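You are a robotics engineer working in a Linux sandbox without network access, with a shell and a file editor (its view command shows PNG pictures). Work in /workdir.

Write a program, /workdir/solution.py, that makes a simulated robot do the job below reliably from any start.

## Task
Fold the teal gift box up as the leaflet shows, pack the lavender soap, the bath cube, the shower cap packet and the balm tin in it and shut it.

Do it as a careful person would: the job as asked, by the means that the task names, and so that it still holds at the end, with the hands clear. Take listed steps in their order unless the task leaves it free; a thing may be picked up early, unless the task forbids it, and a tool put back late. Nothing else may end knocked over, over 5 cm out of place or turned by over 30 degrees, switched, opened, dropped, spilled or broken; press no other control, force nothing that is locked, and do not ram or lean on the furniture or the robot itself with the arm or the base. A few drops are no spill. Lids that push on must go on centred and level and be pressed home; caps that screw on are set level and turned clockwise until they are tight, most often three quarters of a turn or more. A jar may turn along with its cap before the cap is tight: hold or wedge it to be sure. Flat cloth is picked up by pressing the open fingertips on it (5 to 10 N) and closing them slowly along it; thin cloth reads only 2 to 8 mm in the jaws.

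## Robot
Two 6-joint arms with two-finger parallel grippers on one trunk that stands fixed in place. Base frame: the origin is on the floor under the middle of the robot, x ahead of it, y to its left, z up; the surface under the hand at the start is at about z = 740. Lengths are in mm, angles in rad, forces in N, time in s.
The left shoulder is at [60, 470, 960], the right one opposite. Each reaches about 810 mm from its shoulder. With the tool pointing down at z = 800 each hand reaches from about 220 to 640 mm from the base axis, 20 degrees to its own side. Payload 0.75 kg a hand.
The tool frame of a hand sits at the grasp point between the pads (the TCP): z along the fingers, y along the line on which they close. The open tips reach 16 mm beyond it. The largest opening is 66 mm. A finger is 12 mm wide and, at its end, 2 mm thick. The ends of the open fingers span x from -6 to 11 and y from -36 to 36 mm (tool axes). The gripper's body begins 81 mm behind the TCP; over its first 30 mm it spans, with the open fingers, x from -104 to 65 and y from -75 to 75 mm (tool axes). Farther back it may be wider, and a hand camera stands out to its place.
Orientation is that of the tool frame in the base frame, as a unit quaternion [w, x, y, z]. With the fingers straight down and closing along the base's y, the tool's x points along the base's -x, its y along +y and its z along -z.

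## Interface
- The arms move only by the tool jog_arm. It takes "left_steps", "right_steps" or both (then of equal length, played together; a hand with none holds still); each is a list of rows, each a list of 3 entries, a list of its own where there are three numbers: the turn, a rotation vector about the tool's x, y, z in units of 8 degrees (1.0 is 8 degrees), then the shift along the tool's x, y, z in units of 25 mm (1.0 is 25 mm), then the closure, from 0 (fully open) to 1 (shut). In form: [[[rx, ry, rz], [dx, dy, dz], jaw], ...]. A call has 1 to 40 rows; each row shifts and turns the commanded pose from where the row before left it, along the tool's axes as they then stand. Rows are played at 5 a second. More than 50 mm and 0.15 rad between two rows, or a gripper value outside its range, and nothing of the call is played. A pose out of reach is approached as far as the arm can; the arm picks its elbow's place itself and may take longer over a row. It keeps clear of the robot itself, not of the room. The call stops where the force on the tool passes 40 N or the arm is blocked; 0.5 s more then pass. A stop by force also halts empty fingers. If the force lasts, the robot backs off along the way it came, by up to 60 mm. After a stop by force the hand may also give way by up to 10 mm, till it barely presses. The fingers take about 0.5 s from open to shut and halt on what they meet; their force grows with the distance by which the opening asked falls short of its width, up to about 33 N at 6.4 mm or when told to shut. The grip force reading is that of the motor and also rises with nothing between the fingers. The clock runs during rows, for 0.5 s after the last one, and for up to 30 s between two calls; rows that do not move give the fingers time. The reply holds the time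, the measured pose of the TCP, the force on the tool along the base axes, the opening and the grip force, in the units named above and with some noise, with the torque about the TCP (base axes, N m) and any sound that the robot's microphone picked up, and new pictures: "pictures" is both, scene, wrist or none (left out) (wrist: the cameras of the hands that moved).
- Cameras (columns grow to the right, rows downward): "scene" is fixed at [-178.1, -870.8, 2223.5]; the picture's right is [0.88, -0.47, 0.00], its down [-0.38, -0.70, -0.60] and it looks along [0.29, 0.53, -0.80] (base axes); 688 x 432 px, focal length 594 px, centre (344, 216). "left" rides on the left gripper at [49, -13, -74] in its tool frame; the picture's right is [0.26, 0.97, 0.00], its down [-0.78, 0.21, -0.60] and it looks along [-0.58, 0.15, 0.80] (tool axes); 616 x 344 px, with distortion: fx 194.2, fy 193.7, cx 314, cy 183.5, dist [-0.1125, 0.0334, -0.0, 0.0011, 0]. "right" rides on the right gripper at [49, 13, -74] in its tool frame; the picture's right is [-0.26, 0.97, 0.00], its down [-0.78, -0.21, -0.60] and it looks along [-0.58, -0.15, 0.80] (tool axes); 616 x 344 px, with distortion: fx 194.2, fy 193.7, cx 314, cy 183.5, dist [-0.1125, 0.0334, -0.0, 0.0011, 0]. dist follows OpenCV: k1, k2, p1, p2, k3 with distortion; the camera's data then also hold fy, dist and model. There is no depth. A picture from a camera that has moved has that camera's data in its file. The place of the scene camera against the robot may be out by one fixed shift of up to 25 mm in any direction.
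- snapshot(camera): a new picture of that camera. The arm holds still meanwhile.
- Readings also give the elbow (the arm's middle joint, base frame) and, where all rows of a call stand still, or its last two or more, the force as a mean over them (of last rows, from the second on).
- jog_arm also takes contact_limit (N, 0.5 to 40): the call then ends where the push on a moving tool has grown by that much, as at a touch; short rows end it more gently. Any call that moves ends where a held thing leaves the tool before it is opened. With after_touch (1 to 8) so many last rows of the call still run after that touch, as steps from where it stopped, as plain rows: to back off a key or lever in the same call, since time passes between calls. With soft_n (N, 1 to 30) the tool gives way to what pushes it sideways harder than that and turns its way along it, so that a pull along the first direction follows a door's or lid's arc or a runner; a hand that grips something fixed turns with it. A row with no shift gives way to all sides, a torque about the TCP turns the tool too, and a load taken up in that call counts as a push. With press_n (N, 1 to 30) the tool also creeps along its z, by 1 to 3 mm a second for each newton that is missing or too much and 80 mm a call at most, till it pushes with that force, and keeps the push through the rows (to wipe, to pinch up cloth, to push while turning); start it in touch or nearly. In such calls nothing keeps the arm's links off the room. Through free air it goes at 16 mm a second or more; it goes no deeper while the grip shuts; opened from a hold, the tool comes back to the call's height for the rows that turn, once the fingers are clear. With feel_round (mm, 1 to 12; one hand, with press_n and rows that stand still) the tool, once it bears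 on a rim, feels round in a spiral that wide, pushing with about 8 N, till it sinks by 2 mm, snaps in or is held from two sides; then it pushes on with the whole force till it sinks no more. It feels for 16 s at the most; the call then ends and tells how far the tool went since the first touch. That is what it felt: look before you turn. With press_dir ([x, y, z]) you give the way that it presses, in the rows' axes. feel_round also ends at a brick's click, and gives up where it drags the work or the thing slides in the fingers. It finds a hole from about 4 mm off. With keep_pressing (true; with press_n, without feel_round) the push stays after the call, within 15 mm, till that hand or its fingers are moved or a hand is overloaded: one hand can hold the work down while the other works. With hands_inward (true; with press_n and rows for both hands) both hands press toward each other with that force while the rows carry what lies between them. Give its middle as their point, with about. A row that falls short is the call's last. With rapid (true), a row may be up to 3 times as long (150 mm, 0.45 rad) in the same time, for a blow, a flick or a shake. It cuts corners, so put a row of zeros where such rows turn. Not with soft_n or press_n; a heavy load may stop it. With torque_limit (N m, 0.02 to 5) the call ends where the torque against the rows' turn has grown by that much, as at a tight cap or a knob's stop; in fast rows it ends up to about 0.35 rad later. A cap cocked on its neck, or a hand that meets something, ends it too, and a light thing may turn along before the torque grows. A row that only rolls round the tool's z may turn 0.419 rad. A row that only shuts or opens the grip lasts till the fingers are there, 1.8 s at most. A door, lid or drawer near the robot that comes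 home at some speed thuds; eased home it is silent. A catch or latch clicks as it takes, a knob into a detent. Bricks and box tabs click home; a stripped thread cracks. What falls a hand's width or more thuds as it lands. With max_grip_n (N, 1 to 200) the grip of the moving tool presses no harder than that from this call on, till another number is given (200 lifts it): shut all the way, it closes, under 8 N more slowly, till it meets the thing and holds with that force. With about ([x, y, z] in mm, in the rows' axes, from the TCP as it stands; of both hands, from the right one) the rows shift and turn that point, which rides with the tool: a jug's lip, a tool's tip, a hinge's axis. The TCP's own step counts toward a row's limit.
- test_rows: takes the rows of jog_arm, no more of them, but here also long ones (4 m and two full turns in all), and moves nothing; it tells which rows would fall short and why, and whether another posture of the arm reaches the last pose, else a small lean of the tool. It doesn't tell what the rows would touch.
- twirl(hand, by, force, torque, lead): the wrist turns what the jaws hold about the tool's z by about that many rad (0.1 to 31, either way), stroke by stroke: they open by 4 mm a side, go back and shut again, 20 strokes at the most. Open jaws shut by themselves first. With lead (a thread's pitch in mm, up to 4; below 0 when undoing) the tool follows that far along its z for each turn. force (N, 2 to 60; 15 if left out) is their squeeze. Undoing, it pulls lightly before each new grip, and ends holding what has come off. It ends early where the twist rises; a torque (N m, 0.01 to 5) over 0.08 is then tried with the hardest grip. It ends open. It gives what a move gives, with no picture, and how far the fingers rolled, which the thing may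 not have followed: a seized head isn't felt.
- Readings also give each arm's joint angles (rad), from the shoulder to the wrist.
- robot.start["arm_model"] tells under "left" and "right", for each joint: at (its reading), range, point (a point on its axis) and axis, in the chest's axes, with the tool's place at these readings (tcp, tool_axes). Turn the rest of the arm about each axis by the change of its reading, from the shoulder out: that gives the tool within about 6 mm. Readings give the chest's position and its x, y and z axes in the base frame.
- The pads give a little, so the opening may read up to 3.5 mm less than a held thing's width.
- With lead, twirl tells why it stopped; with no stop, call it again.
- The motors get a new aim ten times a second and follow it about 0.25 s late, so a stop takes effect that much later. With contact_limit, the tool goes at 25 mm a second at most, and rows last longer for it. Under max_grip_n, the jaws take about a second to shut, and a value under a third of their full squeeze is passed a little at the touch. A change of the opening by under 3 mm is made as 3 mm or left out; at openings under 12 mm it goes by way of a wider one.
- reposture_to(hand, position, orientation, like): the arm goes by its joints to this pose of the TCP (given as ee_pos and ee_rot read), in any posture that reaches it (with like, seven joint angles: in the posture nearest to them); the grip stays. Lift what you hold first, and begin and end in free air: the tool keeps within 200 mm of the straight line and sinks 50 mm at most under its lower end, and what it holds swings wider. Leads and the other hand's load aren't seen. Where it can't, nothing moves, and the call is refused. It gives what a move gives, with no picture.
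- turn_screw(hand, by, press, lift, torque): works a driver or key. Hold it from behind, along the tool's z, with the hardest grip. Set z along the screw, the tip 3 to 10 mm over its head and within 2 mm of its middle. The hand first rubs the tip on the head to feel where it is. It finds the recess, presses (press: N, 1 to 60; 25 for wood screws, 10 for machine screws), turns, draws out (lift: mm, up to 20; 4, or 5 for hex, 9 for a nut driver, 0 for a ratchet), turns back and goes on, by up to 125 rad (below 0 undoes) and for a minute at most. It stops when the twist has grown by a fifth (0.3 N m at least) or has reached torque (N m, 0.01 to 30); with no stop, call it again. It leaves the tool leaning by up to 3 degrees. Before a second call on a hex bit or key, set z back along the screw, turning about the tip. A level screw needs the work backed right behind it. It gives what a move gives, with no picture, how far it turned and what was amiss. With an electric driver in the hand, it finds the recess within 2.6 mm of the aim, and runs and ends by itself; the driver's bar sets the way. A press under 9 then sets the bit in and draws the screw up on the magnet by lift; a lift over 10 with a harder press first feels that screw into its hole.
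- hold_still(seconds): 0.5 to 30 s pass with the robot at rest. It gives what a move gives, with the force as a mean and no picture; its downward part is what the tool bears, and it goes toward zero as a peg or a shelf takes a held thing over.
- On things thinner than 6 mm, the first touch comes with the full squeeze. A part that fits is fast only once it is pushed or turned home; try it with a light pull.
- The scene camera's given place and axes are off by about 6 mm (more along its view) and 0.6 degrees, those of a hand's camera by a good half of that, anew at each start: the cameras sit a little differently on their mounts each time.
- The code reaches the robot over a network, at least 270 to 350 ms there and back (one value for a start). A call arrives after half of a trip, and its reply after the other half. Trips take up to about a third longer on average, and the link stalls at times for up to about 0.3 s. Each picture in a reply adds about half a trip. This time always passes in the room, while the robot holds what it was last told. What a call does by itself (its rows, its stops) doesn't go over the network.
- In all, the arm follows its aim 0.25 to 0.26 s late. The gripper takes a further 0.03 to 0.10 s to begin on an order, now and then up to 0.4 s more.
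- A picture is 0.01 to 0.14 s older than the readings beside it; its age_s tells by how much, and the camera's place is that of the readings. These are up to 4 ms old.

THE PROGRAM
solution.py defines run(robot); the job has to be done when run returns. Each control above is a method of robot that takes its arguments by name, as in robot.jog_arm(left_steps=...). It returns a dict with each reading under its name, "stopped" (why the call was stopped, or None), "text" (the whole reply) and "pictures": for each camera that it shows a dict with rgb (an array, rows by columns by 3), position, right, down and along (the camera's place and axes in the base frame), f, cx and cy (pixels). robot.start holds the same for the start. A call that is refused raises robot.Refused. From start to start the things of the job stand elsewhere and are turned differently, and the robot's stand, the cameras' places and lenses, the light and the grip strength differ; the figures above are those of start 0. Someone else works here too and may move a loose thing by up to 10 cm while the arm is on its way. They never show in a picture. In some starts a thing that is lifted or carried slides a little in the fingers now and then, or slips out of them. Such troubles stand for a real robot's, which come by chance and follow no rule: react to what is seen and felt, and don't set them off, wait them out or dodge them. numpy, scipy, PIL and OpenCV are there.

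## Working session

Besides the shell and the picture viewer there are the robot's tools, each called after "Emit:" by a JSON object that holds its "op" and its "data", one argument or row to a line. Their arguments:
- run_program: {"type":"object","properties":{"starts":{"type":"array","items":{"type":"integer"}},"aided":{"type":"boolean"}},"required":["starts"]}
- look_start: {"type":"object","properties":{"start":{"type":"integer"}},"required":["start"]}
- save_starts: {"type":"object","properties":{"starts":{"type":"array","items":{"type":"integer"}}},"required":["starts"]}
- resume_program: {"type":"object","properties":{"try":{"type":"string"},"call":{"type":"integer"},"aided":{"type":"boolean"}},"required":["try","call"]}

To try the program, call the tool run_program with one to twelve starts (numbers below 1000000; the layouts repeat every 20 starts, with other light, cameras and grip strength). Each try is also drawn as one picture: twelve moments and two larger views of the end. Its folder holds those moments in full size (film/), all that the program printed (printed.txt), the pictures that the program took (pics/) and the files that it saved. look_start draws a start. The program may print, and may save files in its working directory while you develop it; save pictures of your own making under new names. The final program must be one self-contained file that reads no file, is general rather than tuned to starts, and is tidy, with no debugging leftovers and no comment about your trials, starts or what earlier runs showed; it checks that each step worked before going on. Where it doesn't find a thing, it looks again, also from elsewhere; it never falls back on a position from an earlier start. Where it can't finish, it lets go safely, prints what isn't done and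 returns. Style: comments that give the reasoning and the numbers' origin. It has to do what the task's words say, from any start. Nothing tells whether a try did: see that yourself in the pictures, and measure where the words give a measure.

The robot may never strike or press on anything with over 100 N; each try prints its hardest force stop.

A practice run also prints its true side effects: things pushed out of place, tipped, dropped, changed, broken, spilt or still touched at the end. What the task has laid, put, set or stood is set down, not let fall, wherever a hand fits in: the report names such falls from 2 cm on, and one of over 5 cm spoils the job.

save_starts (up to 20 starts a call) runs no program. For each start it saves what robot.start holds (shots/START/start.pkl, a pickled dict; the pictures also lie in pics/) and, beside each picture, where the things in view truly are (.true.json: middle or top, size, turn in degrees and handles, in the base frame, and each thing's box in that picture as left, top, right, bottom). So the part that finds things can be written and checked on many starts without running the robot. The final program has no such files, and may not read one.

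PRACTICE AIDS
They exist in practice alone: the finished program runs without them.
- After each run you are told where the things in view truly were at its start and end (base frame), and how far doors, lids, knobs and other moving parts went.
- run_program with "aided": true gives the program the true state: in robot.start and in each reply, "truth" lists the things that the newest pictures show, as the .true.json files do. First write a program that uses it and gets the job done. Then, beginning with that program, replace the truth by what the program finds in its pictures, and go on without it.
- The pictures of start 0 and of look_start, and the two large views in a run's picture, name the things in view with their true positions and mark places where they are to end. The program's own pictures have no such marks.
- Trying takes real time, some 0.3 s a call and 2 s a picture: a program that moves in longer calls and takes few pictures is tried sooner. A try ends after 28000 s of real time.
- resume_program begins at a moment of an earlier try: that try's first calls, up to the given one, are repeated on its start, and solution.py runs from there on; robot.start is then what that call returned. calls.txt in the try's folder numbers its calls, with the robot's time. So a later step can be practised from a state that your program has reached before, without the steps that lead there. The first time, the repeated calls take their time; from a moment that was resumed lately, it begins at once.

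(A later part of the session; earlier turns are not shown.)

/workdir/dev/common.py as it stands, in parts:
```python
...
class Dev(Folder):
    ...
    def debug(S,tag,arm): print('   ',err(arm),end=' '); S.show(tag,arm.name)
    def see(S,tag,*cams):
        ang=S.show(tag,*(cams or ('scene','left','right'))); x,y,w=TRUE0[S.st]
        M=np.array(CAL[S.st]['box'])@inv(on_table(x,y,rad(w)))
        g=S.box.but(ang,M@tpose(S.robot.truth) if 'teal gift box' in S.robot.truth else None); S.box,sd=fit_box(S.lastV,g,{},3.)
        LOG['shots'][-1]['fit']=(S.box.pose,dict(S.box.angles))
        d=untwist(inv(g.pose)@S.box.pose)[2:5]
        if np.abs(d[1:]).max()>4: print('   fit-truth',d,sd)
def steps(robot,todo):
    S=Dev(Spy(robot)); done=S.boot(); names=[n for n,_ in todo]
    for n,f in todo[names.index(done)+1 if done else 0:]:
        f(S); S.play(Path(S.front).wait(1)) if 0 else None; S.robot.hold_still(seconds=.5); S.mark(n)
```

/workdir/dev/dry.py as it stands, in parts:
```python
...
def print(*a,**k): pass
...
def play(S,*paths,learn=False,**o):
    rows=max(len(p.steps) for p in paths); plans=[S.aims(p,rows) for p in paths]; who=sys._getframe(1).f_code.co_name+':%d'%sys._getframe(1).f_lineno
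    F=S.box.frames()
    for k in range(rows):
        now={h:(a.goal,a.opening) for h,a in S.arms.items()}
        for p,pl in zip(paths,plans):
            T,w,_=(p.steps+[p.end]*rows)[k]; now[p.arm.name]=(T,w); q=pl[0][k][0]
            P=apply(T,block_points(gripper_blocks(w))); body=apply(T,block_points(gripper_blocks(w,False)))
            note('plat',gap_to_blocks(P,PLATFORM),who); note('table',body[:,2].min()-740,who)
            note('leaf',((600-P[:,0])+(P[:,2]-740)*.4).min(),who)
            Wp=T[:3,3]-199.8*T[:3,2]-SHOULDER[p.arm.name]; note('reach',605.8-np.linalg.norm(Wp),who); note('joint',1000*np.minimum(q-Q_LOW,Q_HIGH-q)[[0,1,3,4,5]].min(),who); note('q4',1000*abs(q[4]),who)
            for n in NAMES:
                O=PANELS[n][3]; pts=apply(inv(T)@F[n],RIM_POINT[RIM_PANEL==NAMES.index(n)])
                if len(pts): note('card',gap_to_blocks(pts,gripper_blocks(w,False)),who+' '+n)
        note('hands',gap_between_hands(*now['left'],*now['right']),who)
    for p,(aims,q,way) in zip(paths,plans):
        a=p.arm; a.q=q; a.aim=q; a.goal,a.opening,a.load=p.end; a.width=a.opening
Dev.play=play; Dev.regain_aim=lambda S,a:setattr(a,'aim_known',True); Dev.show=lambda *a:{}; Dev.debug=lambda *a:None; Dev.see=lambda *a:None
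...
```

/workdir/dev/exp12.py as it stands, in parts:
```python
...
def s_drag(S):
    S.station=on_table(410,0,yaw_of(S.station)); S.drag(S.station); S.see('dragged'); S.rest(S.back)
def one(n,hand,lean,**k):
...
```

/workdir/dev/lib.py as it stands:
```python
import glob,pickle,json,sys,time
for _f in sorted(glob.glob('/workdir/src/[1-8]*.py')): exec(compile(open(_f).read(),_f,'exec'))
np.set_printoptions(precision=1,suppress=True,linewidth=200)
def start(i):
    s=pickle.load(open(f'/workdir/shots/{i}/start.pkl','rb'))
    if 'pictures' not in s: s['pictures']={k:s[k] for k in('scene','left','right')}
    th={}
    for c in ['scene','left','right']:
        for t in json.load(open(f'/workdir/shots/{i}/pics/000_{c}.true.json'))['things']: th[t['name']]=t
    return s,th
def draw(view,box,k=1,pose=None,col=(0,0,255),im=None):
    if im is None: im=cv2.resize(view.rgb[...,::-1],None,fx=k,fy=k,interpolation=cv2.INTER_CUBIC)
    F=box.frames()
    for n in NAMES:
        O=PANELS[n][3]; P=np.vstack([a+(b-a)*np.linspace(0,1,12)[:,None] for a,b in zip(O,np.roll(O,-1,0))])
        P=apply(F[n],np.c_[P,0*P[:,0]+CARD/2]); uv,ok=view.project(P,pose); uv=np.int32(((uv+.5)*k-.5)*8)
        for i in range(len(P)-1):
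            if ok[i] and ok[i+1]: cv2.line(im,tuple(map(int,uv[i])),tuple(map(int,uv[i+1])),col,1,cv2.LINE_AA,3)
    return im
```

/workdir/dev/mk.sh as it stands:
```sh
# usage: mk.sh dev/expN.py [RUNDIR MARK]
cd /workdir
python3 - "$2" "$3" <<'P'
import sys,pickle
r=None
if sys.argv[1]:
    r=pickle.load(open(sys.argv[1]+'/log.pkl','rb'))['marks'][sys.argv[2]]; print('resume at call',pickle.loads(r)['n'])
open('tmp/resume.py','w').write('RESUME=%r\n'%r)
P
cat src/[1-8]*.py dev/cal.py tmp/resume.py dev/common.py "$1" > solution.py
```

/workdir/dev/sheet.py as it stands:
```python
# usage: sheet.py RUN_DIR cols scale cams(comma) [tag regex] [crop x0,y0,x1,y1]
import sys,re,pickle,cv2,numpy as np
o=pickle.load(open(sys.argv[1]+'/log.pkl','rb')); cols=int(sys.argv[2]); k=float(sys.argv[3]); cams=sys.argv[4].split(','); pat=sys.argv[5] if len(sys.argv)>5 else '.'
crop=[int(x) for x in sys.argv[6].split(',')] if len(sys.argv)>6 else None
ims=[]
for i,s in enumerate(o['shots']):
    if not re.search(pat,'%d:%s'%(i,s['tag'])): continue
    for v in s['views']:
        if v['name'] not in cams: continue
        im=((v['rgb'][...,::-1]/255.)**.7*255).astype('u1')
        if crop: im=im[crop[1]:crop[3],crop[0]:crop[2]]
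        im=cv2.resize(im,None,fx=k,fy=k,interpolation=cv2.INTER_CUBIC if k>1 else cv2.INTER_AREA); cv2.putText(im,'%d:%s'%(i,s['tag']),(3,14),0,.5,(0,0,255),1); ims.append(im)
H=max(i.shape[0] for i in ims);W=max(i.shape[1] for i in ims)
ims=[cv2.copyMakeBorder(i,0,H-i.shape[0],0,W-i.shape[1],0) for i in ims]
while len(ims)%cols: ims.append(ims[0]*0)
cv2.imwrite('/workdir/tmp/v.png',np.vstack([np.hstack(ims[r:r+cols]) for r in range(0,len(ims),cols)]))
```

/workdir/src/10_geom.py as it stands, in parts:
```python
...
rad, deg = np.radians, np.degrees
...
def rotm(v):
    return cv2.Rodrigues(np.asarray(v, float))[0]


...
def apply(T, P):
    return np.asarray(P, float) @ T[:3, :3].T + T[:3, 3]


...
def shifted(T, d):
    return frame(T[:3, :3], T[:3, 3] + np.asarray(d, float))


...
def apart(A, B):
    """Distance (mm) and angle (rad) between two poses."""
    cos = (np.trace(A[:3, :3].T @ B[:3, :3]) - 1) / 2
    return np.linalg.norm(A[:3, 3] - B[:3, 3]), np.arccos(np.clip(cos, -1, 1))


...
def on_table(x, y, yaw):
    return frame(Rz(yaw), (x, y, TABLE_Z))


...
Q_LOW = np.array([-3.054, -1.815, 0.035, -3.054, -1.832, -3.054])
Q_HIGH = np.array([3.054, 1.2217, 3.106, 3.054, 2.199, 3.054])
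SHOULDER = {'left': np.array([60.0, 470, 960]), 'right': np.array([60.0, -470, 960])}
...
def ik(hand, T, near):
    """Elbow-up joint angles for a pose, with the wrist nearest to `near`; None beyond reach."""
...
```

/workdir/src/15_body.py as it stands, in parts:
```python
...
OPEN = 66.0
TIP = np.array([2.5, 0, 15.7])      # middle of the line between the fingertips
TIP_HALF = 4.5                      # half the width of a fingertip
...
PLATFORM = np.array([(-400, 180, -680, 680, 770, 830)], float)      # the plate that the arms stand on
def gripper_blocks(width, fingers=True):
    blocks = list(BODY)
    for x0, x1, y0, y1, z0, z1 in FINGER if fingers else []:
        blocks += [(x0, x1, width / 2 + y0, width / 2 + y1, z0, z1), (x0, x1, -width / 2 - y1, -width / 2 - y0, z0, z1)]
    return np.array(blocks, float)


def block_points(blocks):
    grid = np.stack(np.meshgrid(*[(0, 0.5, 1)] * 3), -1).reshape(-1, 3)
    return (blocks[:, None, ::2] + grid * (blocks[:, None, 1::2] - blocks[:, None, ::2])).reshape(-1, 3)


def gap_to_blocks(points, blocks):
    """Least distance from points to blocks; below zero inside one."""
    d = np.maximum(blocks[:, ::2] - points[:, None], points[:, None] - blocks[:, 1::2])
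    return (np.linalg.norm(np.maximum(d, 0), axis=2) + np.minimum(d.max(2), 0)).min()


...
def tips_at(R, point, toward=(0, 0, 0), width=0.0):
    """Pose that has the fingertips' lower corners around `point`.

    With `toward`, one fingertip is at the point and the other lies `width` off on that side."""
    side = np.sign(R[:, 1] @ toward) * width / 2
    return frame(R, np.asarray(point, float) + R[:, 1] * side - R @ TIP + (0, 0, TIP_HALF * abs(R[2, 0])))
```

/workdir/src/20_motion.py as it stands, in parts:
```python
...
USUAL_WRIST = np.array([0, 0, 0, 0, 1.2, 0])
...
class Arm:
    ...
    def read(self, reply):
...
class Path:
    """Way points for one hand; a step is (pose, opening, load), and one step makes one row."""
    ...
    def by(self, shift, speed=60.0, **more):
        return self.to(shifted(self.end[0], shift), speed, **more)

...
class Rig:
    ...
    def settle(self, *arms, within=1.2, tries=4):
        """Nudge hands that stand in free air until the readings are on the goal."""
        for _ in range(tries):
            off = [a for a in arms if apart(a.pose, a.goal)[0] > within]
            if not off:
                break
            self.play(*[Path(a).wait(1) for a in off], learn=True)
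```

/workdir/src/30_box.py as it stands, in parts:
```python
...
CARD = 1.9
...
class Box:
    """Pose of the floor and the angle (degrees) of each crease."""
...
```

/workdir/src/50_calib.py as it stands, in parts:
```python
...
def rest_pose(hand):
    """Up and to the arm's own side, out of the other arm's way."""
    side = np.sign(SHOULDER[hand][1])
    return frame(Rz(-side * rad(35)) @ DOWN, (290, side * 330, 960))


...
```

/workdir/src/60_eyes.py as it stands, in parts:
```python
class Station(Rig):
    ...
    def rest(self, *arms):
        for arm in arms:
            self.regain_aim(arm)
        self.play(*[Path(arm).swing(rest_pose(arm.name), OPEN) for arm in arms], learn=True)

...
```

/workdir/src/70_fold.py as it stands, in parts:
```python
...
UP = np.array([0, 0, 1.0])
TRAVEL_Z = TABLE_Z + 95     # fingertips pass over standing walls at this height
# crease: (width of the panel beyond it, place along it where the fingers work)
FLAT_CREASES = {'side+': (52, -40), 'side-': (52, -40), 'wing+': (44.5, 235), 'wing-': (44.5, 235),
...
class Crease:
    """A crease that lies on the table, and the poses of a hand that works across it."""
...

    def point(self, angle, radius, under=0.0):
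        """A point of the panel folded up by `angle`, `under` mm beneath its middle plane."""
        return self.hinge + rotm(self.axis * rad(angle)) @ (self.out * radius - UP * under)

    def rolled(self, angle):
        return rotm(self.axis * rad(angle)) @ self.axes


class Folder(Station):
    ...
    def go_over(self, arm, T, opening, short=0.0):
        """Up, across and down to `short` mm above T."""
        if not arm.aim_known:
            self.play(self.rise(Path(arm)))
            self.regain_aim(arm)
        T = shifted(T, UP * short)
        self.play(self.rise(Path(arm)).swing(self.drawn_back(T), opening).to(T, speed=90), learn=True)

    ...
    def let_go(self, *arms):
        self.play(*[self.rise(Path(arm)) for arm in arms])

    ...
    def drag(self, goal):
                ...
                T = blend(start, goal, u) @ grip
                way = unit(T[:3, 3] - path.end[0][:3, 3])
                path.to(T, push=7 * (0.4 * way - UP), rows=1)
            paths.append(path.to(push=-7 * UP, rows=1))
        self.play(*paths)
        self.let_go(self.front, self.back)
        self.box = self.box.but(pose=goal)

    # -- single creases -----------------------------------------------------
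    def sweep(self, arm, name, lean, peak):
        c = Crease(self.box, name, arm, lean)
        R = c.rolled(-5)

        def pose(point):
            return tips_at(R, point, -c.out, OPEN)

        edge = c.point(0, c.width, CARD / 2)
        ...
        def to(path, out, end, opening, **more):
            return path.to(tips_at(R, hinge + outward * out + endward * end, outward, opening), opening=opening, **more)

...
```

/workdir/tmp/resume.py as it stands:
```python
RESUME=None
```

```bash
cd /workdir; cat > dev/t14.py <<'E'
exec(open('/workdir/dev/lib.py').read())
class A: pass
def check(hand,T,w):
    q=ik(hand,T,USUAL_WRIST)
    Wp=T[:3,3]-199.8*T[:3,2]-SHOULDER[hand]
    if q is None: return np.array([605.8-np.linalg.norm(Wp),-1,-1,-1,-1,-1])
    P=apply(T,block_points(gripper_blocks(w))); body=apply(T,block_points(gripper_blocks(w,False)))
    return np.array([605.8-np.linalg.norm(Wp),1000*np.minimum(q-Q_LOW,Q_HIGH-q)[[0,1,3,4,5]].min(),1000*abs(q[4]),gap_to_blocks(P,PLATFORM),body[:,2].min()-740,((600-P[:,0])+(P[:,2]-740)*.4).min()])
print('reach joint q4 plat table leaf')
for sx,sy in ((400,0),(410,45)):
  box=Box(on_table(sx,sy,np.pi))
  for name,hand in (('side-','left'),('side+','left'),('top','left'),('wing-','right'),('wing+','right'),('flap','right')):
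    arm=A(); arm.name=hand
    for lean in (0,10,20):
        c=Crease(box,name,arm,lean); Ap=c.hinge-c.out*15+UP
        r=np.array([check(hand,tips_at(c.rolled(ro),Ap,c.out,w),w) for ro,w in ((0,66),(20,60),(42,55),(42,10))])
        print(sx,sy,name,lean,r.min(0).round())
E
python3 dev/t14.py
```

```text
reach joint q4 plat table leaf
400 0 side- 0 [-21.  -1.  -1.  -1.  -1.  -1.]
400 0 side- 10 [  4. -47. 488. 135.  18.  40.]
400 0 side- 20 [ 27. 121. 261. 136.  11.  38.]
400 0 side+ 0 [ 15. -28. 924.  31.  23. 156.]
400 0 side+ 10 [ 43. 120. 684.  31.  18. 156.]
400 0 side+ 20 [ 71. 215. 471.  31.  11. 158.]
400 0 top 0 [   2. -158.  872.  155.   23.  102.]
400 0 top 10 [ 24.  31. 688. 135.  18. 131.]
400 0 top 20 [ 47. 128. 553. 119.  11. 161.]
400 0 wing- 0 [ 96. 407. 436. 133.  23.  45.]
400 0 wing- 10 [112. 450. 310. 133.  18.  43.]
400 0 wing- 20 [126. 468. 306. 134.  11.  41.]
400 0 wing+ 0 [135. 404. 553.  34.  23. 153.]
400 0 wing+ 10 [155. 444. 400.  34.  18. 153.]
400 0 wing+ 20 [174. 470. 350.  34.  11. 155.]
400 0 flap 0 [119. 364. 663. 155.  23. 102.]
400 0 flap 10 [146. 424. 440. 135.  18. 131.]
400 0 flap 20 [173. 467. 266. 119.  11. 161.]
410 45 side- 0 [  1. -92. 641. 143.  23.  32.]
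410 45 side- 10 [ 25. 122. 409. 143.  18.  30.]
410 45 side- 20 [ 46. 210. 211. 145.  11.  28.]
410 45 side+ 0 [ 39. 109. 832.  41.  23. 146.]
410 45 side+ 10 [ 66. 208. 612.  41.  18. 146.]
410 45 side+ 20 [ 93. 279. 428.  41.  11. 148.]
410 45 top 0 [ 32.  77. 816. 165.  23.  92.]
410 45 top 10 [ 56. 174. 619. 145.  18. 121.]
410 45 top 20 [ 81. 244. 469. 129.  11. 151.]
410 45 wing- 0 [ 65. 305. 478. 141.  23.  35.]
410 45 wing- 10 [ 84. 364. 301. 141.  18.  33.]
410 45 wing- 20 [100. 396. 266. 142.  11.  31.]
410 45 wing+ 0 [103. 323. 638.  44.  23. 143.]
410 45 wing+ 10 [124. 375. 462.  44.  18. 143.]
410 45 wing+ 20 [147. 413. 366.  44.  11. 145.]
410 45 flap 0 [ 80. 256. 731. 165.  23.  92.]
410 45 flap 10 [105. 326. 518. 145.  18. 121.]
410 45 flap 20 [131. 378. 353. 129.  11. 151.]
```

```bash
cd /workdir; sed -i 's/S.station=on_table(410,0,yaw_of(S.station)); //' dev/exp12.py; sh dev/mk.sh dev/exp12.py; python3 dev/dry.py 19
```

```text
drag plat 140  | table 54  | leaf 99  | reach 129  | joint 451  | q4 535  | card 53  | hands 77 
far plat 153  | table 21 pinch:1003 | leaf 34  | reach 39  | joint 166  | q4 311  | card 23 pinch:1003 floor | hands 272 
near plat 26  | table 21 pinch:1003 | leaf 90  | reach 98  | joint 298  | q4 517  | card 23 pinch:1003 floor | hands 252 
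```

Emit:
{"op": "run_program", "data": {
  "starts": [19],
  "aided": true
}}

```text
start 19: the program ran to its end; ended at 202 s after 108 calls; force stops 0; side effects: none; picture: runs/020_start19/film.png
truly, at the start (base frame, mm): teal gift box middle [440.0, 63.0, 741.0], turned -177.0 degrees; lavender soap middle [318.0, 325.0, 751.0], turned -116.0 degrees; teal gift box inside top [440.0, 62.0, 742.0], turned -177.0 degrees; bath cube middle [569.0, -326.0, 752.0], turned -103.0 degrees; shower cap packet middle [528.0, -432.0, 749.0], turned -101.0 degrees; balm tin middle [582.0, 297.0, 750.0], turned -24.0 degrees; teal gift box right lid wing middle [340.0, -155.0, 741.0], turned to 0.0 degrees (shut 90.0, open 0.0); teal gift box wall top middle [432.0, 197.0, 741.0], turned to -0.0 degrees (shut 90.0, open 0.0); teal gift box right front ear middle [312.0, 162.0, 741.0], turned to -0.0 degrees (shut 90.0, open 0.0); teal gift box front wall middle [434.0, 168.0, 741.0], turned to -0.0 degrees (shut 90.0, open 0.0); teal gift box inner wall middle [430.0, 224.0, 741.0], turned to -0.0 degrees (shut 90.0, open 0.0); teal gift box lid middle [452.0, -145.0, 741.0], turned to 0.0 degrees (shut 90.0, open 0.0); teal gift box lid flap middle [458.0, -242.0, 741.0], turned to 0.0 degrees (shut 90.0, open 0.0); teal gift box right back ear middle [325.0, -49.0, 741.0], turned to 0.0 degrees (shut 90.0, open 0.0); teal gift box right side middle [318.0, 56.0, 741.0], turned to 0.0 degrees (shut 90.0, open 0.0); teal gift box back wall middle [446.0, -43.0, 741.0], turned to -0.0 degrees (shut 90.0, open 0.0)
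truly, at the end (base frame, mm): teal gift box middle [423.0, 60.0, 741.0], turned 180.0 degrees; lavender soap middle [318.0, 325.0, 751.0], turned -116.0 degrees; teal gift box inside top [423.0, 59.0, 742.0], turned 180.0 degrees; bath cube middle [569.0, -326.0, 752.0], turned -103.0 degrees; shower cap packet middle [528.0, -432.0, 749.0], turned -101.0 degrees; balm tin middle [582.0, 297.0, 750.0], turned -24.0 degrees; teal gift box right front ear middle [307.0, 168.0, 756.0], turned to 0.2 degrees (shut 90.0, open 0.0); teal gift box right side middle [306.0, 61.0, 756.0], turned to 35.0 degrees (shut 90.0, open 0.0); teal gift box front wall middle [424.0, 166.0, 741.0], turned to 0.0 degrees (shut 90.0, open 0.0); teal gift box wall top middle [424.0, 194.0, 741.0], turned to -0.0 degrees (shut 90.0, open 0.0); teal gift box inner wall middle [425.0, 222.0, 741.0], turned to -0.0 degrees (shut 90.0, open 0.0); teal gift box right back ear middle [305.0, -44.0, 756.0], turned to 0.2 degrees (shut 90.0, open 0.0); teal gift box back wall middle [422.0, -45.0, 741.0], turned to 0.0 degrees (shut 90.0, open 0.0); teal gift box left front ear middle [546.0, 166.0, 741.0], turned to 0.1 degrees (shut 90.0, open 0.0); teal gift box left side middle [545.0, 59.0, 741.0], turned to 0.2 degrees (shut 90.0, open 0.0); teal gift box lid flap middle [421.0, -245.0, 741.0], turned to 0.2 degrees (shut 90.0, open 0.0)
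truly, parts that move: teal gift box right lid wing turns from 90 (shut) to 0 (open) degrees: 0 at the start, 0 to 0.4 on the way, 0.4 at the end; teal gift box wall top turns from 90 (shut) to 0 (open) degrees: -0 at the start, -0 to 0.1 on the way, -0 at the end; teal gift box right front ear turns from 90 (shut) to 0 (open) degrees: -0 at the start, -0 to 0.2 on the way, 0.2 at the end; teal gift box front wall turns from 90 (shut) to 0 (open) degrees: -0 at the start, -0 to 0.2 on the way, 0 at the end; teal gift box inner wall turns from 90 (shut) to 0 (open) degrees: -0 at the start, -0 to -0 on the way, -0 at the end; teal gift box lid turns from 90 (shut) to 0 (open) degrees: 0 at the start, 0 to 0 on the way, 0 at the end; teal gift box lid flap turns from 90 (shut) to 0 (open) degrees: 0 at the start, 0 to 0.3 on the way, 0.2 at the end; teal gift box right back ear turns from 90 (shut) to 0 (open) degrees: 0 at the start, 0 to 0.4 on the way, 0.2 at the end
.9 A(-0 -5 0.3) F[-8.  2. 12.] [37] rolled t=74 406 58 741 -179.0  
    roll 19.3 w 30.7 A(0 -5 0.5) F[-2.  1. 10.] [39] rolled t=77 407 59 741 -179.0  
    roll 28.8 w 17.2 A(1 -6 0.9) F[ 2. -1. 13.] [41] rolled t=80 408 59 741 -179.0  
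    roll 38.4 w 2.3 A(3 -6 1.1) F[ 3. -1. 11.] [43] rolled t=83 409 59 741 -179.0  
[46] after t=89 407 56 741 -179.0  
   side- a 10 down roll 0.6 w 65.0 A(-1 -3 0.0) F[ 7. -8. 13.]
   closed roll 0.7 w 55.6 A(-1 -5 0.1) F[-8.  2. 13.]
    roll 10.1 w 43.2 A(0 -5 0.1) F[-10.   4.  13.] [52] rolled t=102 407 60 741 -179.0  
    roll 19.1 w 30.4 A(1 -6 0.6) F[ 6. -4. 14.] [54] rolled t=105 408 61 741 -179.0  
    roll 28.7 w 16.6 A(2 -7 0.9) F[ 2. -1. 11.] [56] rolled t=108 409 61 741 -179.0  
    roll 38.3 w 3.9 A(4 -6 1.0) F[-1.  4. 14.] [58] rolled t=111 410 61 741 -179.0  
[61] after t=117 406 58 741 -179.0  
== mark far call 62
   side+ a 10 down roll -1.1 w 66.0 A(-1 0 0.3) F[  6. -11.   7.]
   closed roll -0.7 w 63.2 A(0 1 0.3) F[ 3. -5. 15.]
    roll 9.1 w 62.9 A(0 1 0.5) F[ 1. -4. 14.] [68] rolled t=132 404 60 741 -180.0  side+:13
    roll 17.6 w 49.9 A(2 4 0.5) F[ 1. -8. 12.] [70] rolled t=135 403 62 741 -180.0  side+:2
    roll 26.6 w 35.4 A(3 7 0.5) F[-0. -9. 15.] [72] rolled t=137 402 65 741 -180.0  side+:2
    roll 35.6 w 21.6 A(2 8 0.8) F[-5. -7. 22.] [74] rolled t=140 402 66 741 -180.0  side+:2
[77] after t=146 407 62 741 -179.0  side+:2
   side+ a 10 down roll -1.0 w 65.8 A(-1 1 0.2) F[ 2. -5. 12.]
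   closed roll -0.6 w 62.9 A(-0 1 0.2) F[ 2. -4. 12.]
    roll 9.1 w 62.4 A(0 1 0.4) F[ 5. -8. 11.] [82] rolled t=157 407 62 741 -179.0  side+:15
    roll 18.1 w 61.1 A(-0 2 0.4) F[-1. -7. 15.] [84] rolled t=160 406 63 741 -179.0  side+:26
    roll 26.7 w 59.8 A(-1 3 0.7) F[-4. -9. 18.] [86] rolled t=162 407 63 741 -180.0  side+:36
    roll 35.8 w 58.2 A(-2 4 1.1) F[-6. -7. 22.] [88] rolled t=165 408 64 741 -180.0  side+:47
[91] after t=171 420 60 741 179.0  side+:21
   side+ a 13 down roll -1.2 w 66.0 A(-0 0 0.2) F[ 4. -7.  9.]
   closed roll -0.8 w 61.4 A(1 2 0.0) F[ 3. -9. 12.]
    roll 9.0 w 59.0 A(1 2 0.5) F[ 3. -8. 13.] [98] rolled t=186 419 61 741 179.0  side+:34
    roll 18.3 w 55.9 A(2 3 0.7) F[  1. -10.  16.] [100] rolled t=188 419 62 741 179.0  side+:46
    roll 27.0 w 53.6 A(2 3 0.9) F[-4. -7. 23.] [102] rolled t=191 419 62 741 179.0  side+:58
    roll 36.0 w 50.7 A(0 5 1.1) F[-8. -4. 24.] [104] rolled t=194 420 62 741 179.0  side+:70
[107] after t=199 423 60 741 180.0  side+:35
== mark near call 108
```

```bash
cd /workdir; head -16 runs/020_start19/printed.txt; python3 - <<'E'
import pickle,cv2,numpy as np
o=pickle.load(open('runs/020_start19/log.pkl','rb'))
for i,s in enumerate(o['shots']): print(i,s['tag'],end='; ')
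E
python3 dev/sheet.py runs/020_start19 3 1.7 left '^(1|2|16|21|24|29):' 190,40,440,260
```

```text
[14] dragged t=28 405 52 741 -179.0  
== mark drag call 16
   side- a 10 down roll 1.0 w 65.8 A(0 -2 0.0) F[  6. -10.  13.]
   closed roll 0.6 w 56.2 A(0 -4 0.1) F[-9.  0. 13.]
    roll 10.4 w 44.5 A(1 -5 0.3) F[-5. -0. 13.] [23] rolled t=49 406 56 741 -179.0  
    roll 19.3 w 34.1 A(0 -7 0.4) F[ 4. -4. 13.] [25] rolled t=52 405 57 741 -178.0  
    roll 28.8 w 20.0 A(1 -7 0.9) F[ 3. -2. 12.] [27] rolled t=55 406 57 741 -178.0  
    roll 38.6 w 6.5 A(3 -6 1.2) F[-2.  2. 16.] [29] rolled t=58 408 57 741 -178.0  
[32] after t=63 406 55 741 -179.0  
   side- a 10 down roll 0.8 w 65.5 A(-1 -3 0.1) F[ 14. -14.  13.]
   closed roll 0.6 w 55.9 A(-1 -4 0.0) F[ 6. -8. 15.]
    roll 10.4 w 43.9 A(-0 -5 0.3) F[-8.  2. 12.] [37] rolled t=74 406 58 741 -179.0  
    roll 19.3 w 30.7 A(0 -5 0.5) F[-2.  1. 10.] [39] rolled t=77 407 59 741 -179.0  
    roll 28.8 w 17.2 A(1 -6 0.9) F[ 2. -1. 13.] [41] rolled t=80 408 59 741 -179.0  
    roll 38.4 w 2.3 A(3 -6 1.1) F[ 3. -1. 11.] [43] rolled t=83 409 59 741 -179.0  
[46] after t=89 407 56 741 -179.0  
0 dragged; 1 rolled; 2 rolled; 3 rolled; 4 rolled; 5 after; 6 rolled; 7 rolled; 8 rolled; 9 rolled; 10 after; 11 rolled; 12 rolled; 13 rolled; 14 rolled; 15 after; 16 rolled; 17 rolled; 18 rolled; 19 rolled; 20 after; 21 rolled; 22 rolled; 23 rolled; 24 rolled; 25 after; 26 rolled; 27 rolled; 28 rolled; 29 rolled; 30 after; 
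```

View /workdir/tmp/v.png

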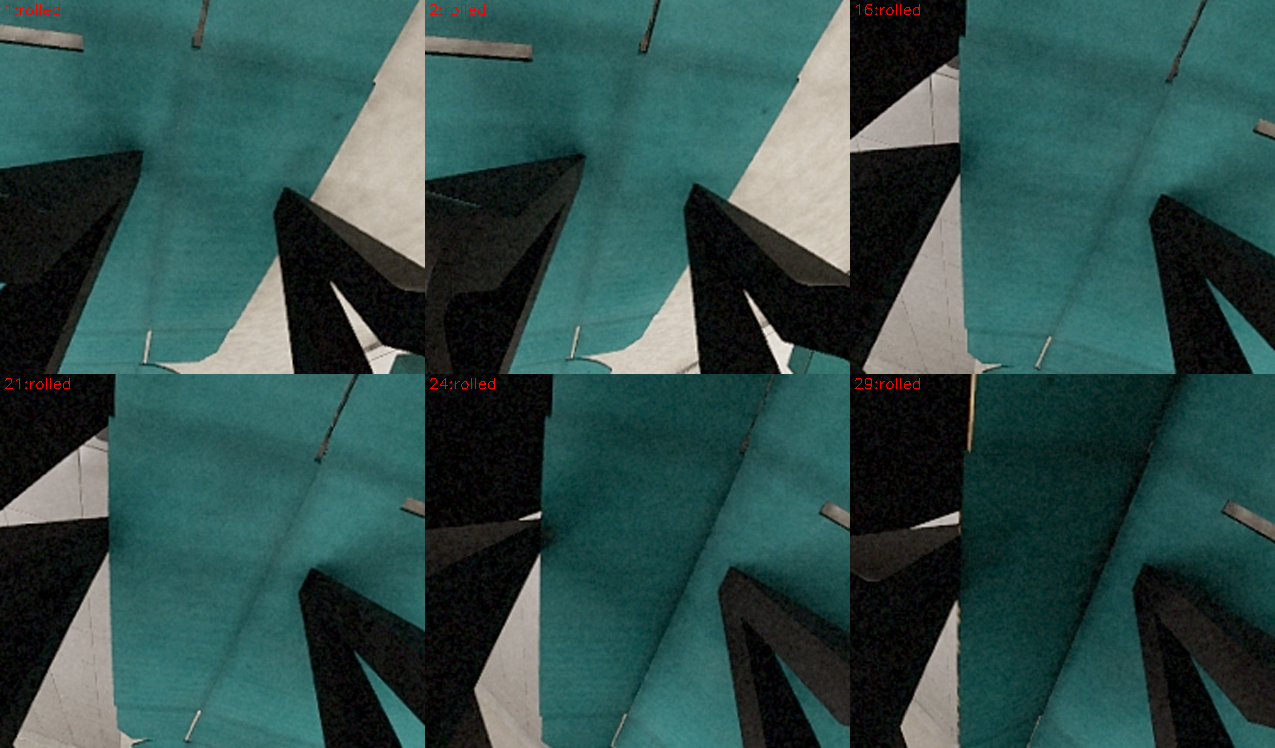

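```bash
cd /workdir
python3 - <<'E'
s=open('src/70_fold.py').read()
i=s.index('    # -- single creases')
s=s[:i]+'''    # -- creases that lie on the table ---------------------------------------
    def plant(self, arm, c, inset, press=PRESS):
        """Stand the open fingertips across a crease: one on the card `inset` behind it, one on the table beyond."""
        self.play(Path(arm).to(c.pose(inset, LEVEL - 1, OPEN), rows=2).to(push=-press * UP, rows=3))

    def catch_edge(self, arm, c, inset):
        """Close on the edge of a flat panel.  The 2 mm edge is only met if both tips stand firm."""
        roll = LEVEL - 1
        for bias in (-0.3, -1.2, 0.5):
            for _ in range(2):
                miss = LEVEL + bias - c.roll_of(arm.pose)
                if abs(miss) > 0.4:
                    roll = np.clip(roll + 1.3 * miss, LEVEL - 4, LEVEL + 2)
                    self.play(Path(arm).to(c.pose(inset, roll, OPEN), rows=1))
            span = inset + c.width
            self.play(Path(arm).to(c.pose(inset, roll, span), opening=span - 8, rows=3), max_grip_n=PINCH)
            print('   catch cmd %.1f' % roll, c.state(arm))
            if arm.width > span - 5:
                return True
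            self.play(Path(arm).to(c.pose(inset, roll, OPEN), opening=OPEN, rows=3))
        return False

    def squeeze_up(self, arm, c, inset, top):
        """Roll the hand about the tip on the card while the other finger closes on the panel as far as it gives."""
        roll, closing = 2.0, 10
        while roll < top or (closing > 3 and arm.width > 4):
            before = arm.width
            roll = min(top, roll + (14 if closing < 8 else 7))
            self.play(Path(arm).to(c.pose(inset, roll, max(before - closing, 0)), opening=max(before - 13, 0),
                                   push=-PRESS * UP, at=c.foot(inset), speed=70, rows=None), max_grip_n=PINCH)
            closing = before - arm.width
            print('   ', c.state(arm))

    def unroll(self, arm, c, inset, top):
        """Open, bring the hand upright and lift it just clear; the card has gone along with the tip on it."""
        path = Path(arm).to(c.pose(inset, top, OPEN), opening=OPEN, rows=int((OPEN - arm.width) / 12) + 2)
        self.play(path.to(c.pose(inset, 3, OPEN), push=-8 * UP, at=c.foot(inset), speed=90), max_grip_n=200)
        c.follow(arm, inset)
        self.play(Path(arm).to(c.pose(inset, 3, OPEN), push=0, rows=2).by(UP * 8, rows=2))

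    def crease(self, arm, name, lean, last_inset, last_roll):
        c = Crease(self.box, name, arm, lean)
        inset = OPEN - 4 - c.width
        self.go_over(arm, c.pose(inset, LEVEL - 1, OPEN), OPEN, short=6)
        self.settle(arm)
        self.plant(arm, c, inset)
        if not self.catch_edge(arm, c, inset):
            return self.let_go(arm)
        span = arm.width
        self.play(Path(arm).to(c.pose(inset, 6, span), opening=span - 12, push=-PRESS * UP, at=c.foot(inset), speed=50)
                  .to(c.pose(inset, 48, span - 4), opening=span - 14, speed=90), max_grip_n=PINCH)
        self.debug(c.state(arm), arm)
        self.unroll(arm, c, inset, 48)
        for inset, top in ((inset + 6, 46), (last_inset, last_roll)):
            self.play(Path(arm).to(shifted(c.pose(inset, 3, OPEN), UP * 8), rows=2).to(c.pose(inset, 3, OPEN), rows=2)
                      .to(push=-PRESS * UP, at=c.foot(inset), rows=3))
            self.squeeze_up(arm, c, inset, top)
            self.debug('rolled', arm)
            self.unroll(arm, c, inset, top)
        self.let_go(arm)
'''
s=s.replace('''    def rolled(self, angle):
        return rotm(self.axis * rad(angle)) @ self.axes
''','''    def foot(self, inset):
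        """The place on the card, `inset` behind the crease, where the inner fingertip stands."""
        return self.hinge - self.out * inset + UP * CARD / 2

    def pose(self, inset, roll, width):
        """The hand rolled the way the panel folds; its 2 mm thick tip then stands on its outer corner."""
        return tips_at(rotm(self.axis * rad(roll)) @ self.axes, self.foot(inset) + UP * 1.8 * np.sin(rad(roll)),
                       self.out, width)

    def across(self, T):
        return T[:3, 1] * np.sign(T[:3, 1] @ self.out)

    def roll_of(self, T):
        return deg(np.arcsin(self.across(T)[2]))

    def follow(self, arm, inset):
        moved = apply(arm.pose, TIP) - self.across(arm.pose) * arm.width / 2 - self.foot(inset)
        self.hinge = self.hinge + moved * (1, 1, 0)

    def state(self, arm):
        tip = apply(arm.pose, TIP) - self.across(arm.pose) * arm.width / 2 - self.foot(0)
        return 'roll %.1f w %.1f A(%.0f %.0f %.1f) Fz %.0f' % (self.roll_of(arm.pose), arm.width, -tip @ self.out, tip @ self.axis, tip[2] - TIP_HALF * abs(arm.pose[2, 0]), arm.felt[2])
''')
i=s.index('    def point(self, angle'); j=s.index('    def foot(')
s=s[:i]+s[j:]
s=s.replace("# crease: (width","PRESS, PINCH = 16.0, 10.0   # N: the tip on the card must not slide under the pinch\nLEVEL = -deg(CARD / OPEN)   # roll of a hand with one tip on the card and one on the table\n# crease: (width")
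open('src/70_fold.py','w').write(s)
E
cat > dev/exp13.py <<'E'
def sgn(S,sg): return '+' if sg*S.near>0 else '-'
def s_drag(S):
    for _ in range(2):
        S.drag(S.station); S.see('dragged')
        d=apart(S.box.pose,S.station)
        if d[0]<12 and d[1]<rad(4): break
    S.rest(S.back)
def one(n,hand,lean,a,top):
    def f(S):
        name=n if isinstance(n,str) else n[0]+sgn(S,n[1]); arm=getattr(S,hand)
        other=S.front if arm is S.back else S.back
        if apart(other.goal,rest_pose(other.name))[0]>5: S.rest(other)
        S.crease(arm,name,lean,a,top); S.see('after',arm.name,'scene')
    return f
def run(robot):
    steps(robot,[('drag',s_drag),('far',one(('side',-1),'front',15,18,42)),('near',one(('side',1),'front',15,18,42)),('top',one('top','front',10,30,42)),
      ('wfar',one(('wing',-1),'back',10,33,42)),('wnear',one(('wing',1),'back',10,33,42)),('flap',one('flap','back',0,38,42))])
E
sh dev/mk.sh dev/exp13.py; sed -i "s/^after('sweep'.*/after('crease',lambda S,arm,n,*a,**k:S.box.angles.update({n:85}))/; /^after('fold_ear'/d; s/a.goal,a.opening,a.load=p.end; a.width=a.opening/a.goal,a.opening,a.load=p.end; a.width=a.opening+(5 if 0<a.opening<66 else 0)/" dev/dry.py;  python3 dev/dry.py 19
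```

```text
drag plat 140  | table 54  | leaf 99  | reach 129  | joint 451  | q4 535  | card 53  | hands 77 
far plat 114  | table 6 squeeze_up:921 | leaf 31  | reach 32  | joint 125 plant:896 | q4 305  | card 8 squeeze_up:921 front | hands 274 
near plat 22 plant:896 | table 6 squeeze_up:921 | leaf 81  | reach 61  | joint 191  | q4 465  | card 8 squeeze_up:921 front | hands 242 
top plat 63  | table 9 squeeze_up:921 | leaf 127  | reach 47  | joint 116 squeeze_up:921 | q4 563  | card 16 squeeze_up:921 side+ | hands 238 
wfar plat 106  | table 9 squeeze_up:921 | leaf 42  | reach 86  | joint 340  | q4 187  | card 8 squeeze_up:921 lid | hands 355 
wnear plat 32  | table 9 squeeze_up:921 | leaf 101  | reach 112  | joint 301  | q4 363  | card 8 squeeze_up:921 lid | hands 331 
flap plat 80  | table 13 squeeze_up:921 | leaf 99  | reach 66  | joint 175  | q4 649  | card 17 squeeze_up:921 lid | hands 285 
```

Emit:
{"op": "run_program", "data": {
  "starts": [19],
  "aided": true
}}

```text
start 19: the program crashed; ended at 375 s after 173 calls; force stops 0; side effects: guest box lid is still touched; guest box right dust is still touched; picture: runs/021_start19/film.png
truly, at the start (base frame, mm): teal gift box middle [440.0, 63.0, 741.0], turned -177.0 degrees; lavender soap middle [318.0, 325.0, 751.0], turned -116.0 degrees; teal gift box inside top [440.0, 62.0, 742.0], turned -177.0 degrees; bath cube middle [569.0, -326.0, 752.0], turned -103.0 degrees; shower cap packet middle [528.0, -432.0, 749.0], turned -101.0 degrees; balm tin middle [582.0, 297.0, 750.0], turned -24.0 degrees; teal gift box right lid wing middle [340.0, -155.0, 741.0], turned to 0.0 degrees (shut 90.0, open 0.0); teal gift box wall top middle [432.0, 197.0, 741.0], turned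 to -0.0 degrees (shut 90.0, open 0.0); teal gift box right front ear middle [312.0, 162.0, 741.0], turned to -0.0 degrees (shut 90.0, open 0.0); teal gift box front wall middle [434.0, 168.0, 741.0], turned to -0.0 degrees (shut 90.0, open 0.0); teal gift box inner wall middle [430.0, 224.0, 741.0], turned to -0.0 degrees (shut 90.0, open 0.0); teal gift box lid middle [452.0, -145.0, 741.0], turned to 0.0 degrees (shut 90.0, open 0.0); teal gift box lid flap middle [458.0, -242.0, 741.0], turned to 0.0 degrees (shut 90.0, open 0.0); teal gift box right back ear middle [325.0, -49.0, 741.0], turned to 0.0 degrees (shut 90.0, open 0.0); teal gift box right side middle [318.0, 56.0, 741.0], turned to 0.0 degrees (shut 90.0, open 0.0); teal gift box back wall middle [446.0, -43.0, 741.0], turned to -0.0 degrees (shut 90.0, open 0.0)
truly, at the end (base frame, mm): teal gift box middle [385.0, 40.0, 741.0], turned -179.0 degrees; lavender soap middle [318.0, 325.0, 751.0], turned -116.0 degrees; teal gift box inside top [385.0, 39.0, 742.0], turned -179.0 degrees; bath cube middle [569.0, -326.0, 752.0], turned -103.0 degrees; shower cap packet middle [528.0, -432.0, 749.0], turned -101.0 degrees; balm tin middle [582.0, 297.0, 750.0], turned -24.0 degrees; teal gift box right lid wing middle [300.0, -172.0, 761.0], turned to 103.6 degrees (shut 90.0, open 0.0); teal gift box lid middle [387.0, -167.0, 741.0], turned to 0.1 degrees (shut 90.0, open 0.0); teal gift box lid flap middle [388.0, -265.0, 741.0], turned to 0.4 degrees (shut 90.0, open 0.0); teal gift box right back ear middle [267.0, -66.0, 752.0], turned to -0.2 degrees (shut 90.0, open 0.0); teal gift box back wall middle [386.0, -65.0, 741.0], turned to -0.1 degrees (shut 90.0, open 0.0); teal gift box left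 lid wing middle [500.0, -170.0, 741.0], turned to 1.2 degrees (shut 90.0, open 0.0); teal gift box left back ear middle [508.0, -63.0, 744.0], turned to 0.1 degrees (shut 90.0, open 0.0); teal gift box right side middle [266.0, 39.0, 752.0], turned to 24.9 degrees (shut 90.0, open 0.0); teal gift box inner wall middle [384.0, 181.0, 767.0], turned to 79.1 degrees (shut 90.0, open 0.0); teal gift box right front ear middle [265.0, 146.0, 752.0], turned to -0.2 degrees (shut 90.0, open 0.0)
truly, parts that move: teal gift box right lid wing turns from 90 (shut) to 0 (open) degrees: 0 at the start, 0 to 103.7 on the way, 103.6 at the end; teal gift box wall top turns from 90 (shut) to 0 (open) degrees: -0 at the start, -0.1 to 11.8 on the way, 2.1 at the end; teal gift box right front ear turns from 90 (shut) to 0 (open) degrees: -0 at the start, -0.3 to 0.1 on the way, -0.2 at the end; teal gift box front wall turns from 90 (shut) to 0 (open) degrees: -0 at the start, -0.2 to 0.1 on the way, -0 at the end; teal gift box inner wall turns from 90 (shut) to 0 (open) degrees: -0 at the start, -0 to 140.5 on the way, 79.1 at the end; teal gift box lid turns from 90 (shut) to 0 (open) degrees: 0 at the start, 0 to 0.7 on the way, 0.1 at the end; teal gift box lid flap turns from 90 (shut) to 0 (open) degrees: 0 at the start, 0 to 0.4 on the way, 0.4 at the end; teal gift box right back ear turns from 90 (shut) to 0 (open) degrees: 0 at the start, -0.2 to 0.4 on the way, -0.2 at the end
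fter t=337 384 49 741 179.0  
== mark wfar call 159
   catch cmd -1.4 roll -1.5 w 61.6 A(16 -1 -0.0) Fz 9
    r err [ 0.2 -5.9 -3.6] F [-4.  7. 18.] w 49 [165] roll 45.3 w 48.9 A(16 -7 1.4) Fz 18 t=354 386 45 741 180.0  side+:25 wing+:59
    roll 9.3 w 56.2 A(19 -3 0.2) Fz 14
    roll 15.9 w 53.6 A(20 -4 0.1) Fz 18
    roll 28.3 w 49.9 A(21 -4 0.6) Fz 20
    roll 41.4 w 45.5 A(22 -5 1.2) Fz 26
   STOP 173 stopped in row 4 (right hand): the held thing left the tool; the commanded pose is now the
Traceback (most recent call last):
  File "solution.py", line 1027, in run
    steps(robot,[('drag',s_drag),('far',one(('side',-1),'front',15,18,42)),('near',one(('side',1),'front',15,18,42)),('top',one('top','front',10,30,42)),
    ~~~~~^^^^^^^^^^^^^^^^^^^^^^^^^^^^^^^^^^^^^^^^^^^^^^^^^^^^^^^^^^^^^^^^^^^^^^^^^^^^^^^^^^^^^^^^^^^^^^^^^^^^^^^^^^^^^^^^^^^^^^^^^^^^^^^^^^^^^^^^^^^^^^^^
  File "solution.py", line 1011, in steps
    f(S); S.play(Path(S.front).wait(1)) if 0 else None; S.robot.hold_still(seconds=.5); S.mark(n)
    ~^^^
  File "solution.py", line 1024, in f
    S.crease(arm,name,lean,a,top); S.see('after',arm.name,'scene')
    ~~~~~~~~^^^^^^^^^^^^^^^^^^^^^
  File "solution.py", line 949, in crease
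    self.squeeze_up(arm, c, inset, top)
    ~~~~~~~~~~~~~~~^^^^^^^^^^^^^^^^^^^^
  File "solution.py", line 921, in squeeze_up
    self.play(Path(arm).to(c.pose(inset, roll, max(before - closing, 0)), opening=max(before - 13, 0),
    ~~~~~~~~~^^^^^^^^^^^^^^^^^^^^^^^^^^^^^^^^^^^^^^^^^^^^^^^^^^^^^^^^^^^^^^^^^^^^^^^^^^^^^^^^^^^^^^^^^
  File "solution.py", line 388, in play
    raise Stopped('a move was cut short: %s' % (self.reply['stopped'] or 'out of reach'))
<run_path>.Stopped: a move was cut short: stopped in row 4 (right hand): the held thing left the tool; the commanded pose is now the measured one
```

```bash
cd /workdir; head -n 95 runs/021_start19/printed.txt | cut -c1-150; tail -3 runs/021_start19/calls.txt | cut -c1-600
```

```text
[14] dragged t=28 404 51 741 -178.0  
== mark drag call 16
   catch cmd -3.4 roll -1.6 w 59.0 A(7 -6 0.1) Fz 14
    l err [-0.9  7.6 -3.9] F [-1.  4. 15.] w 46 [26] roll 46.2 w 45.5 A(8 -7 1.0) Fz 15 t=56 404 56 741 -178.0  side-:4
    roll 9.9 w 54.1 A(16 -4 0.1) Fz 13
    roll 15.6 w 39.5 A(18 -6 0.6) Fz 14
    roll 21.8 w 25.5 A(19 -7 0.8) Fz 14
    roll 28.8 w 11.2 A(18 -7 0.9) Fz 15
    roll 35.5 w 0.0 A(17 -7 0.4) Fz 16
    roll 41.4 w 0.0 A(17 -7 0.8) Fz 16
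    roll 43.2 w 0.0 A(17 -7 0.7) Fz 17
    l err [-0.5  6.6  0.1] F [ 1.  3. 17.] w 0 [37] rolled t=78 405 61 741 -178.0  side-:4
    roll 9.7 w 53.3 A(19 -6 0.3) Fz 13
    roll 15.7 w 38.7 A(20 -7 0.4) Fz 16
    roll 21.9 w 24.4 A(21 -8 0.6) Fz 13
    roll 28.6 w 9.4 A(20 -7 0.8) Fz 17
    roll 35.5 w 0.0 A(18 -7 0.5) Fz 16
    roll 39.7 w 0.0 A(18 -7 0.4) Fz 16
    l err [ 0.1  6.5 -0.3] F [ 3.  2. 16.] w 0 [47] rolled t=100 403 64 741 -178.0  side-:5
[52] after t=110 399 62 741 -178.0  side-:4
== mark far call 53
   catch cmd -1.5 roll -1.9 w 62.9 A(9 2 0.2) Fz 10
    l err [-1.9  3.3 -1.9] F [ -0. -11.  23.] w 56 [62] roll 44.3 w 55.9 A(9 4 1.2) Fz 23 t=132 398 66 741 -178.0  side+:55
    roll 9.1 w 60.6 A(13 3 0.3) Fz 16
    roll 21.6 w 57.7 A(13 3 0.7) Fz 20
    roll 33.6 w 53.8 A(14 3 1.0) Fz 24
    roll 41.7 w 51.2 A(16 5 1.2) Fz 28
    l err [-2.7  3.8 -0.3] F [-6. -9. 28.] w 51 [70] rolled t=150 400 68 741 -178.0  side+:76
    roll 9.0 w 62.9 A(16 1 0.2) Fz 14
    roll 21.4 w 60.6 A(17 2 0.6) Fz 18
    roll 33.3 w 57.2 A(18 3 1.2) Fz 21
    roll 37.8 w 55.9 A(19 5 1.1) Fz 26
    l err [-1.9  4.9 -0.3] F [-12.  -3.  26.] w 56 [78] rolled t=167 406 71 741 180.0  side+:61
[83] after t=176 408 69 741 180.0  side+:27
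== mark near call 84
   catch cmd -2.1 roll -1.6 w 56.4 A(-3 0 -0.1) Fz 16
   catch cmd -3.2 roll -2.2 w 54.6 A(-5 -0 0.4) Fz 16
   catch cmd -0.6 roll -1.0 w 60.1 A(4 -1 -0.0) Fz 12
    l err [-1.8  2.  -1.3] F [ 5.  8. 24.] w 55 [98] roll 44.4 w 54.6 A(5 -3 1.2) Fz 24 t=209 407 69 741 -180.0  inner:52 top:4
    roll 9.0 w 56.9 A(7 -2 0.5) Fz 12
    roll 15.4 w 55.1 A(9 -1 0.3) Fz 20
    roll 27.2 w 52.8 A(11 -2 0.9) Fz 19
    roll 39.9 w 49.4 A(12 -4 1.2) Fz 24
    roll 41.6 w 49.1 A(14 -4 1.1) Fz 28
    l err [-3.5  1.9  0.2] F [ 1. 11. 28.] w 49 [107] rolled t=228 405 61 741 -178.0  inner:71
    roll 8.7 w 53.6 A(28 -1 0.3) Fz 13
    roll 14.6 w 39.3 A(27 -1 0.3) Fz 14
    roll 21.0 w 24.7 A(27 -4 0.5) Fz 18
    roll 26.9 w 15.3 A(33 -5 0.6) Fz 23
    roll 33.1 w 13.3 A(35 -5 0.8) Fz 27
    roll 37.1 w 12.0 A(35 -5 1.0) Fz 26
    l err [-4.2 -3.5  0.2] F [ 6.  5. 26.] w 12 [117] rolled t=248 398 53 741 -179.0  inner:140 top:10
[122] after t=258 396 58 741 179.0  inner:79 top:2
== mark top call 123
   catch cmd -2.6 roll -1.7 w 59.3 A(16 5 -0.0) Fz 11
    r err [-2.4 -4.9 -4.9] F [ 2. -1. 12.] w 44 [132] roll 45.7 w 44.2 A(17 5 0.6) Fz 12 t=284 393 54 741 179.0  
    roll 9.0 w 52.5 A(24 3 0.1) Fz 12
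    roll 15.3 w 37.7 A(26 5 0.2) Fz 13
    roll 22.1 w 23.1 A(25 6 0.6) Fz 11
    roll 29.4 w 9.4 A(25 5 0.9) Fz 12
    roll 35.3 w 0.0 A(23 5 0.6) Fz 12
    roll 41.8 w 0.0 A(25 5 0.3) Fz 12
    roll 43.6 w 0.0 A(25 5 0.3) Fz 16
    r err [-1.5 -4.9 -0.5] F [ 7. -1. 16.] w 0 [143] rolled t=306 391 49 741 179.0  
    roll 9.2 w 53.8 A(33 4 0.2) Fz 12
    roll 15.3 w 39.0 A(34 4 0.4) Fz 10
    roll 21.9 w 24.4 A(36 6 0.6) Fz 11
    roll 29.1 w 9.1 A(34 6 0.9) Fz 12
    roll 35.2 w 0.0 A(34 5 0.4) Fz 12
    roll 39.6 w 0.0 A(35 5 0.4) Fz 14
    r err [-1.3 -4.9 -0.2] F [ 7. -3. 14.] w 0 [153] rolled t=327 388 46 741 179.0  
[158] after t=337 384 49 741 179.0  
== mark wfar call 159
   catch cmd -1.4 roll -1.5 w 61.6 A(16 -1 -0.0) Fz 9
    r err [ 0.2 -5.9 -3.6] F [-4.  7. 18.] w 49 [165] roll 45.3 w 48.9 A(16 -7 1.4) Fz 18 t=354 386 45 741 180.0  side+:25 wing+:59
    roll 9.3 w 56.2 A(19 -3 0.2) Fz 14
    roll 15.9 w 53.6 A(20 -4 0.1) Fz 18
    roll 28.3 w 49.9 A(21 -4 0.6) Fz 20
    roll 41.4 w 45.5 A(22 -5 1.2) Fz 26
   STOP 173 stopped in row 4 (right hand): the held thing left the tool; the commanded pose is now the
Traceback (most recent call last):
  File "solution.py", line 1027, in run
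    steps(robot,[('drag',s_drag),('far',one(('side',-1),'front',15,18,42)),('near',one(('side',1),'front',15,18,42)),('top',one('top','front',10,30,42
    ~~~~~^^^^^^^^^^^^^^^^^^^^^^^^^^^^^^^^^^^^^^^^^^^^^^^^^^^^^^^^^^^^^^^^^^^^^^^^^^^^^^^^^^^^^^^^^^^^^^^^^^^^^^^^^^^^^^^^^^^^^^^^^^^^^^^^^^^^^^^^^^^^^
  File "solution.py", line 1011, in steps
    f(S); S.play(Path(S.front).wait(1)) if 0 else None; S.robot.hold_still(seconds=.5); S.mark(n)
    ~^^^
  File "solution.py", line 1024, in f
    S.crease(arm,name,lean,a,top); S.see('after',arm.name,'scene')
171 369.9 s jog_arm
172 372.1 s jog_arm
173 374.6 s jog_arm
```

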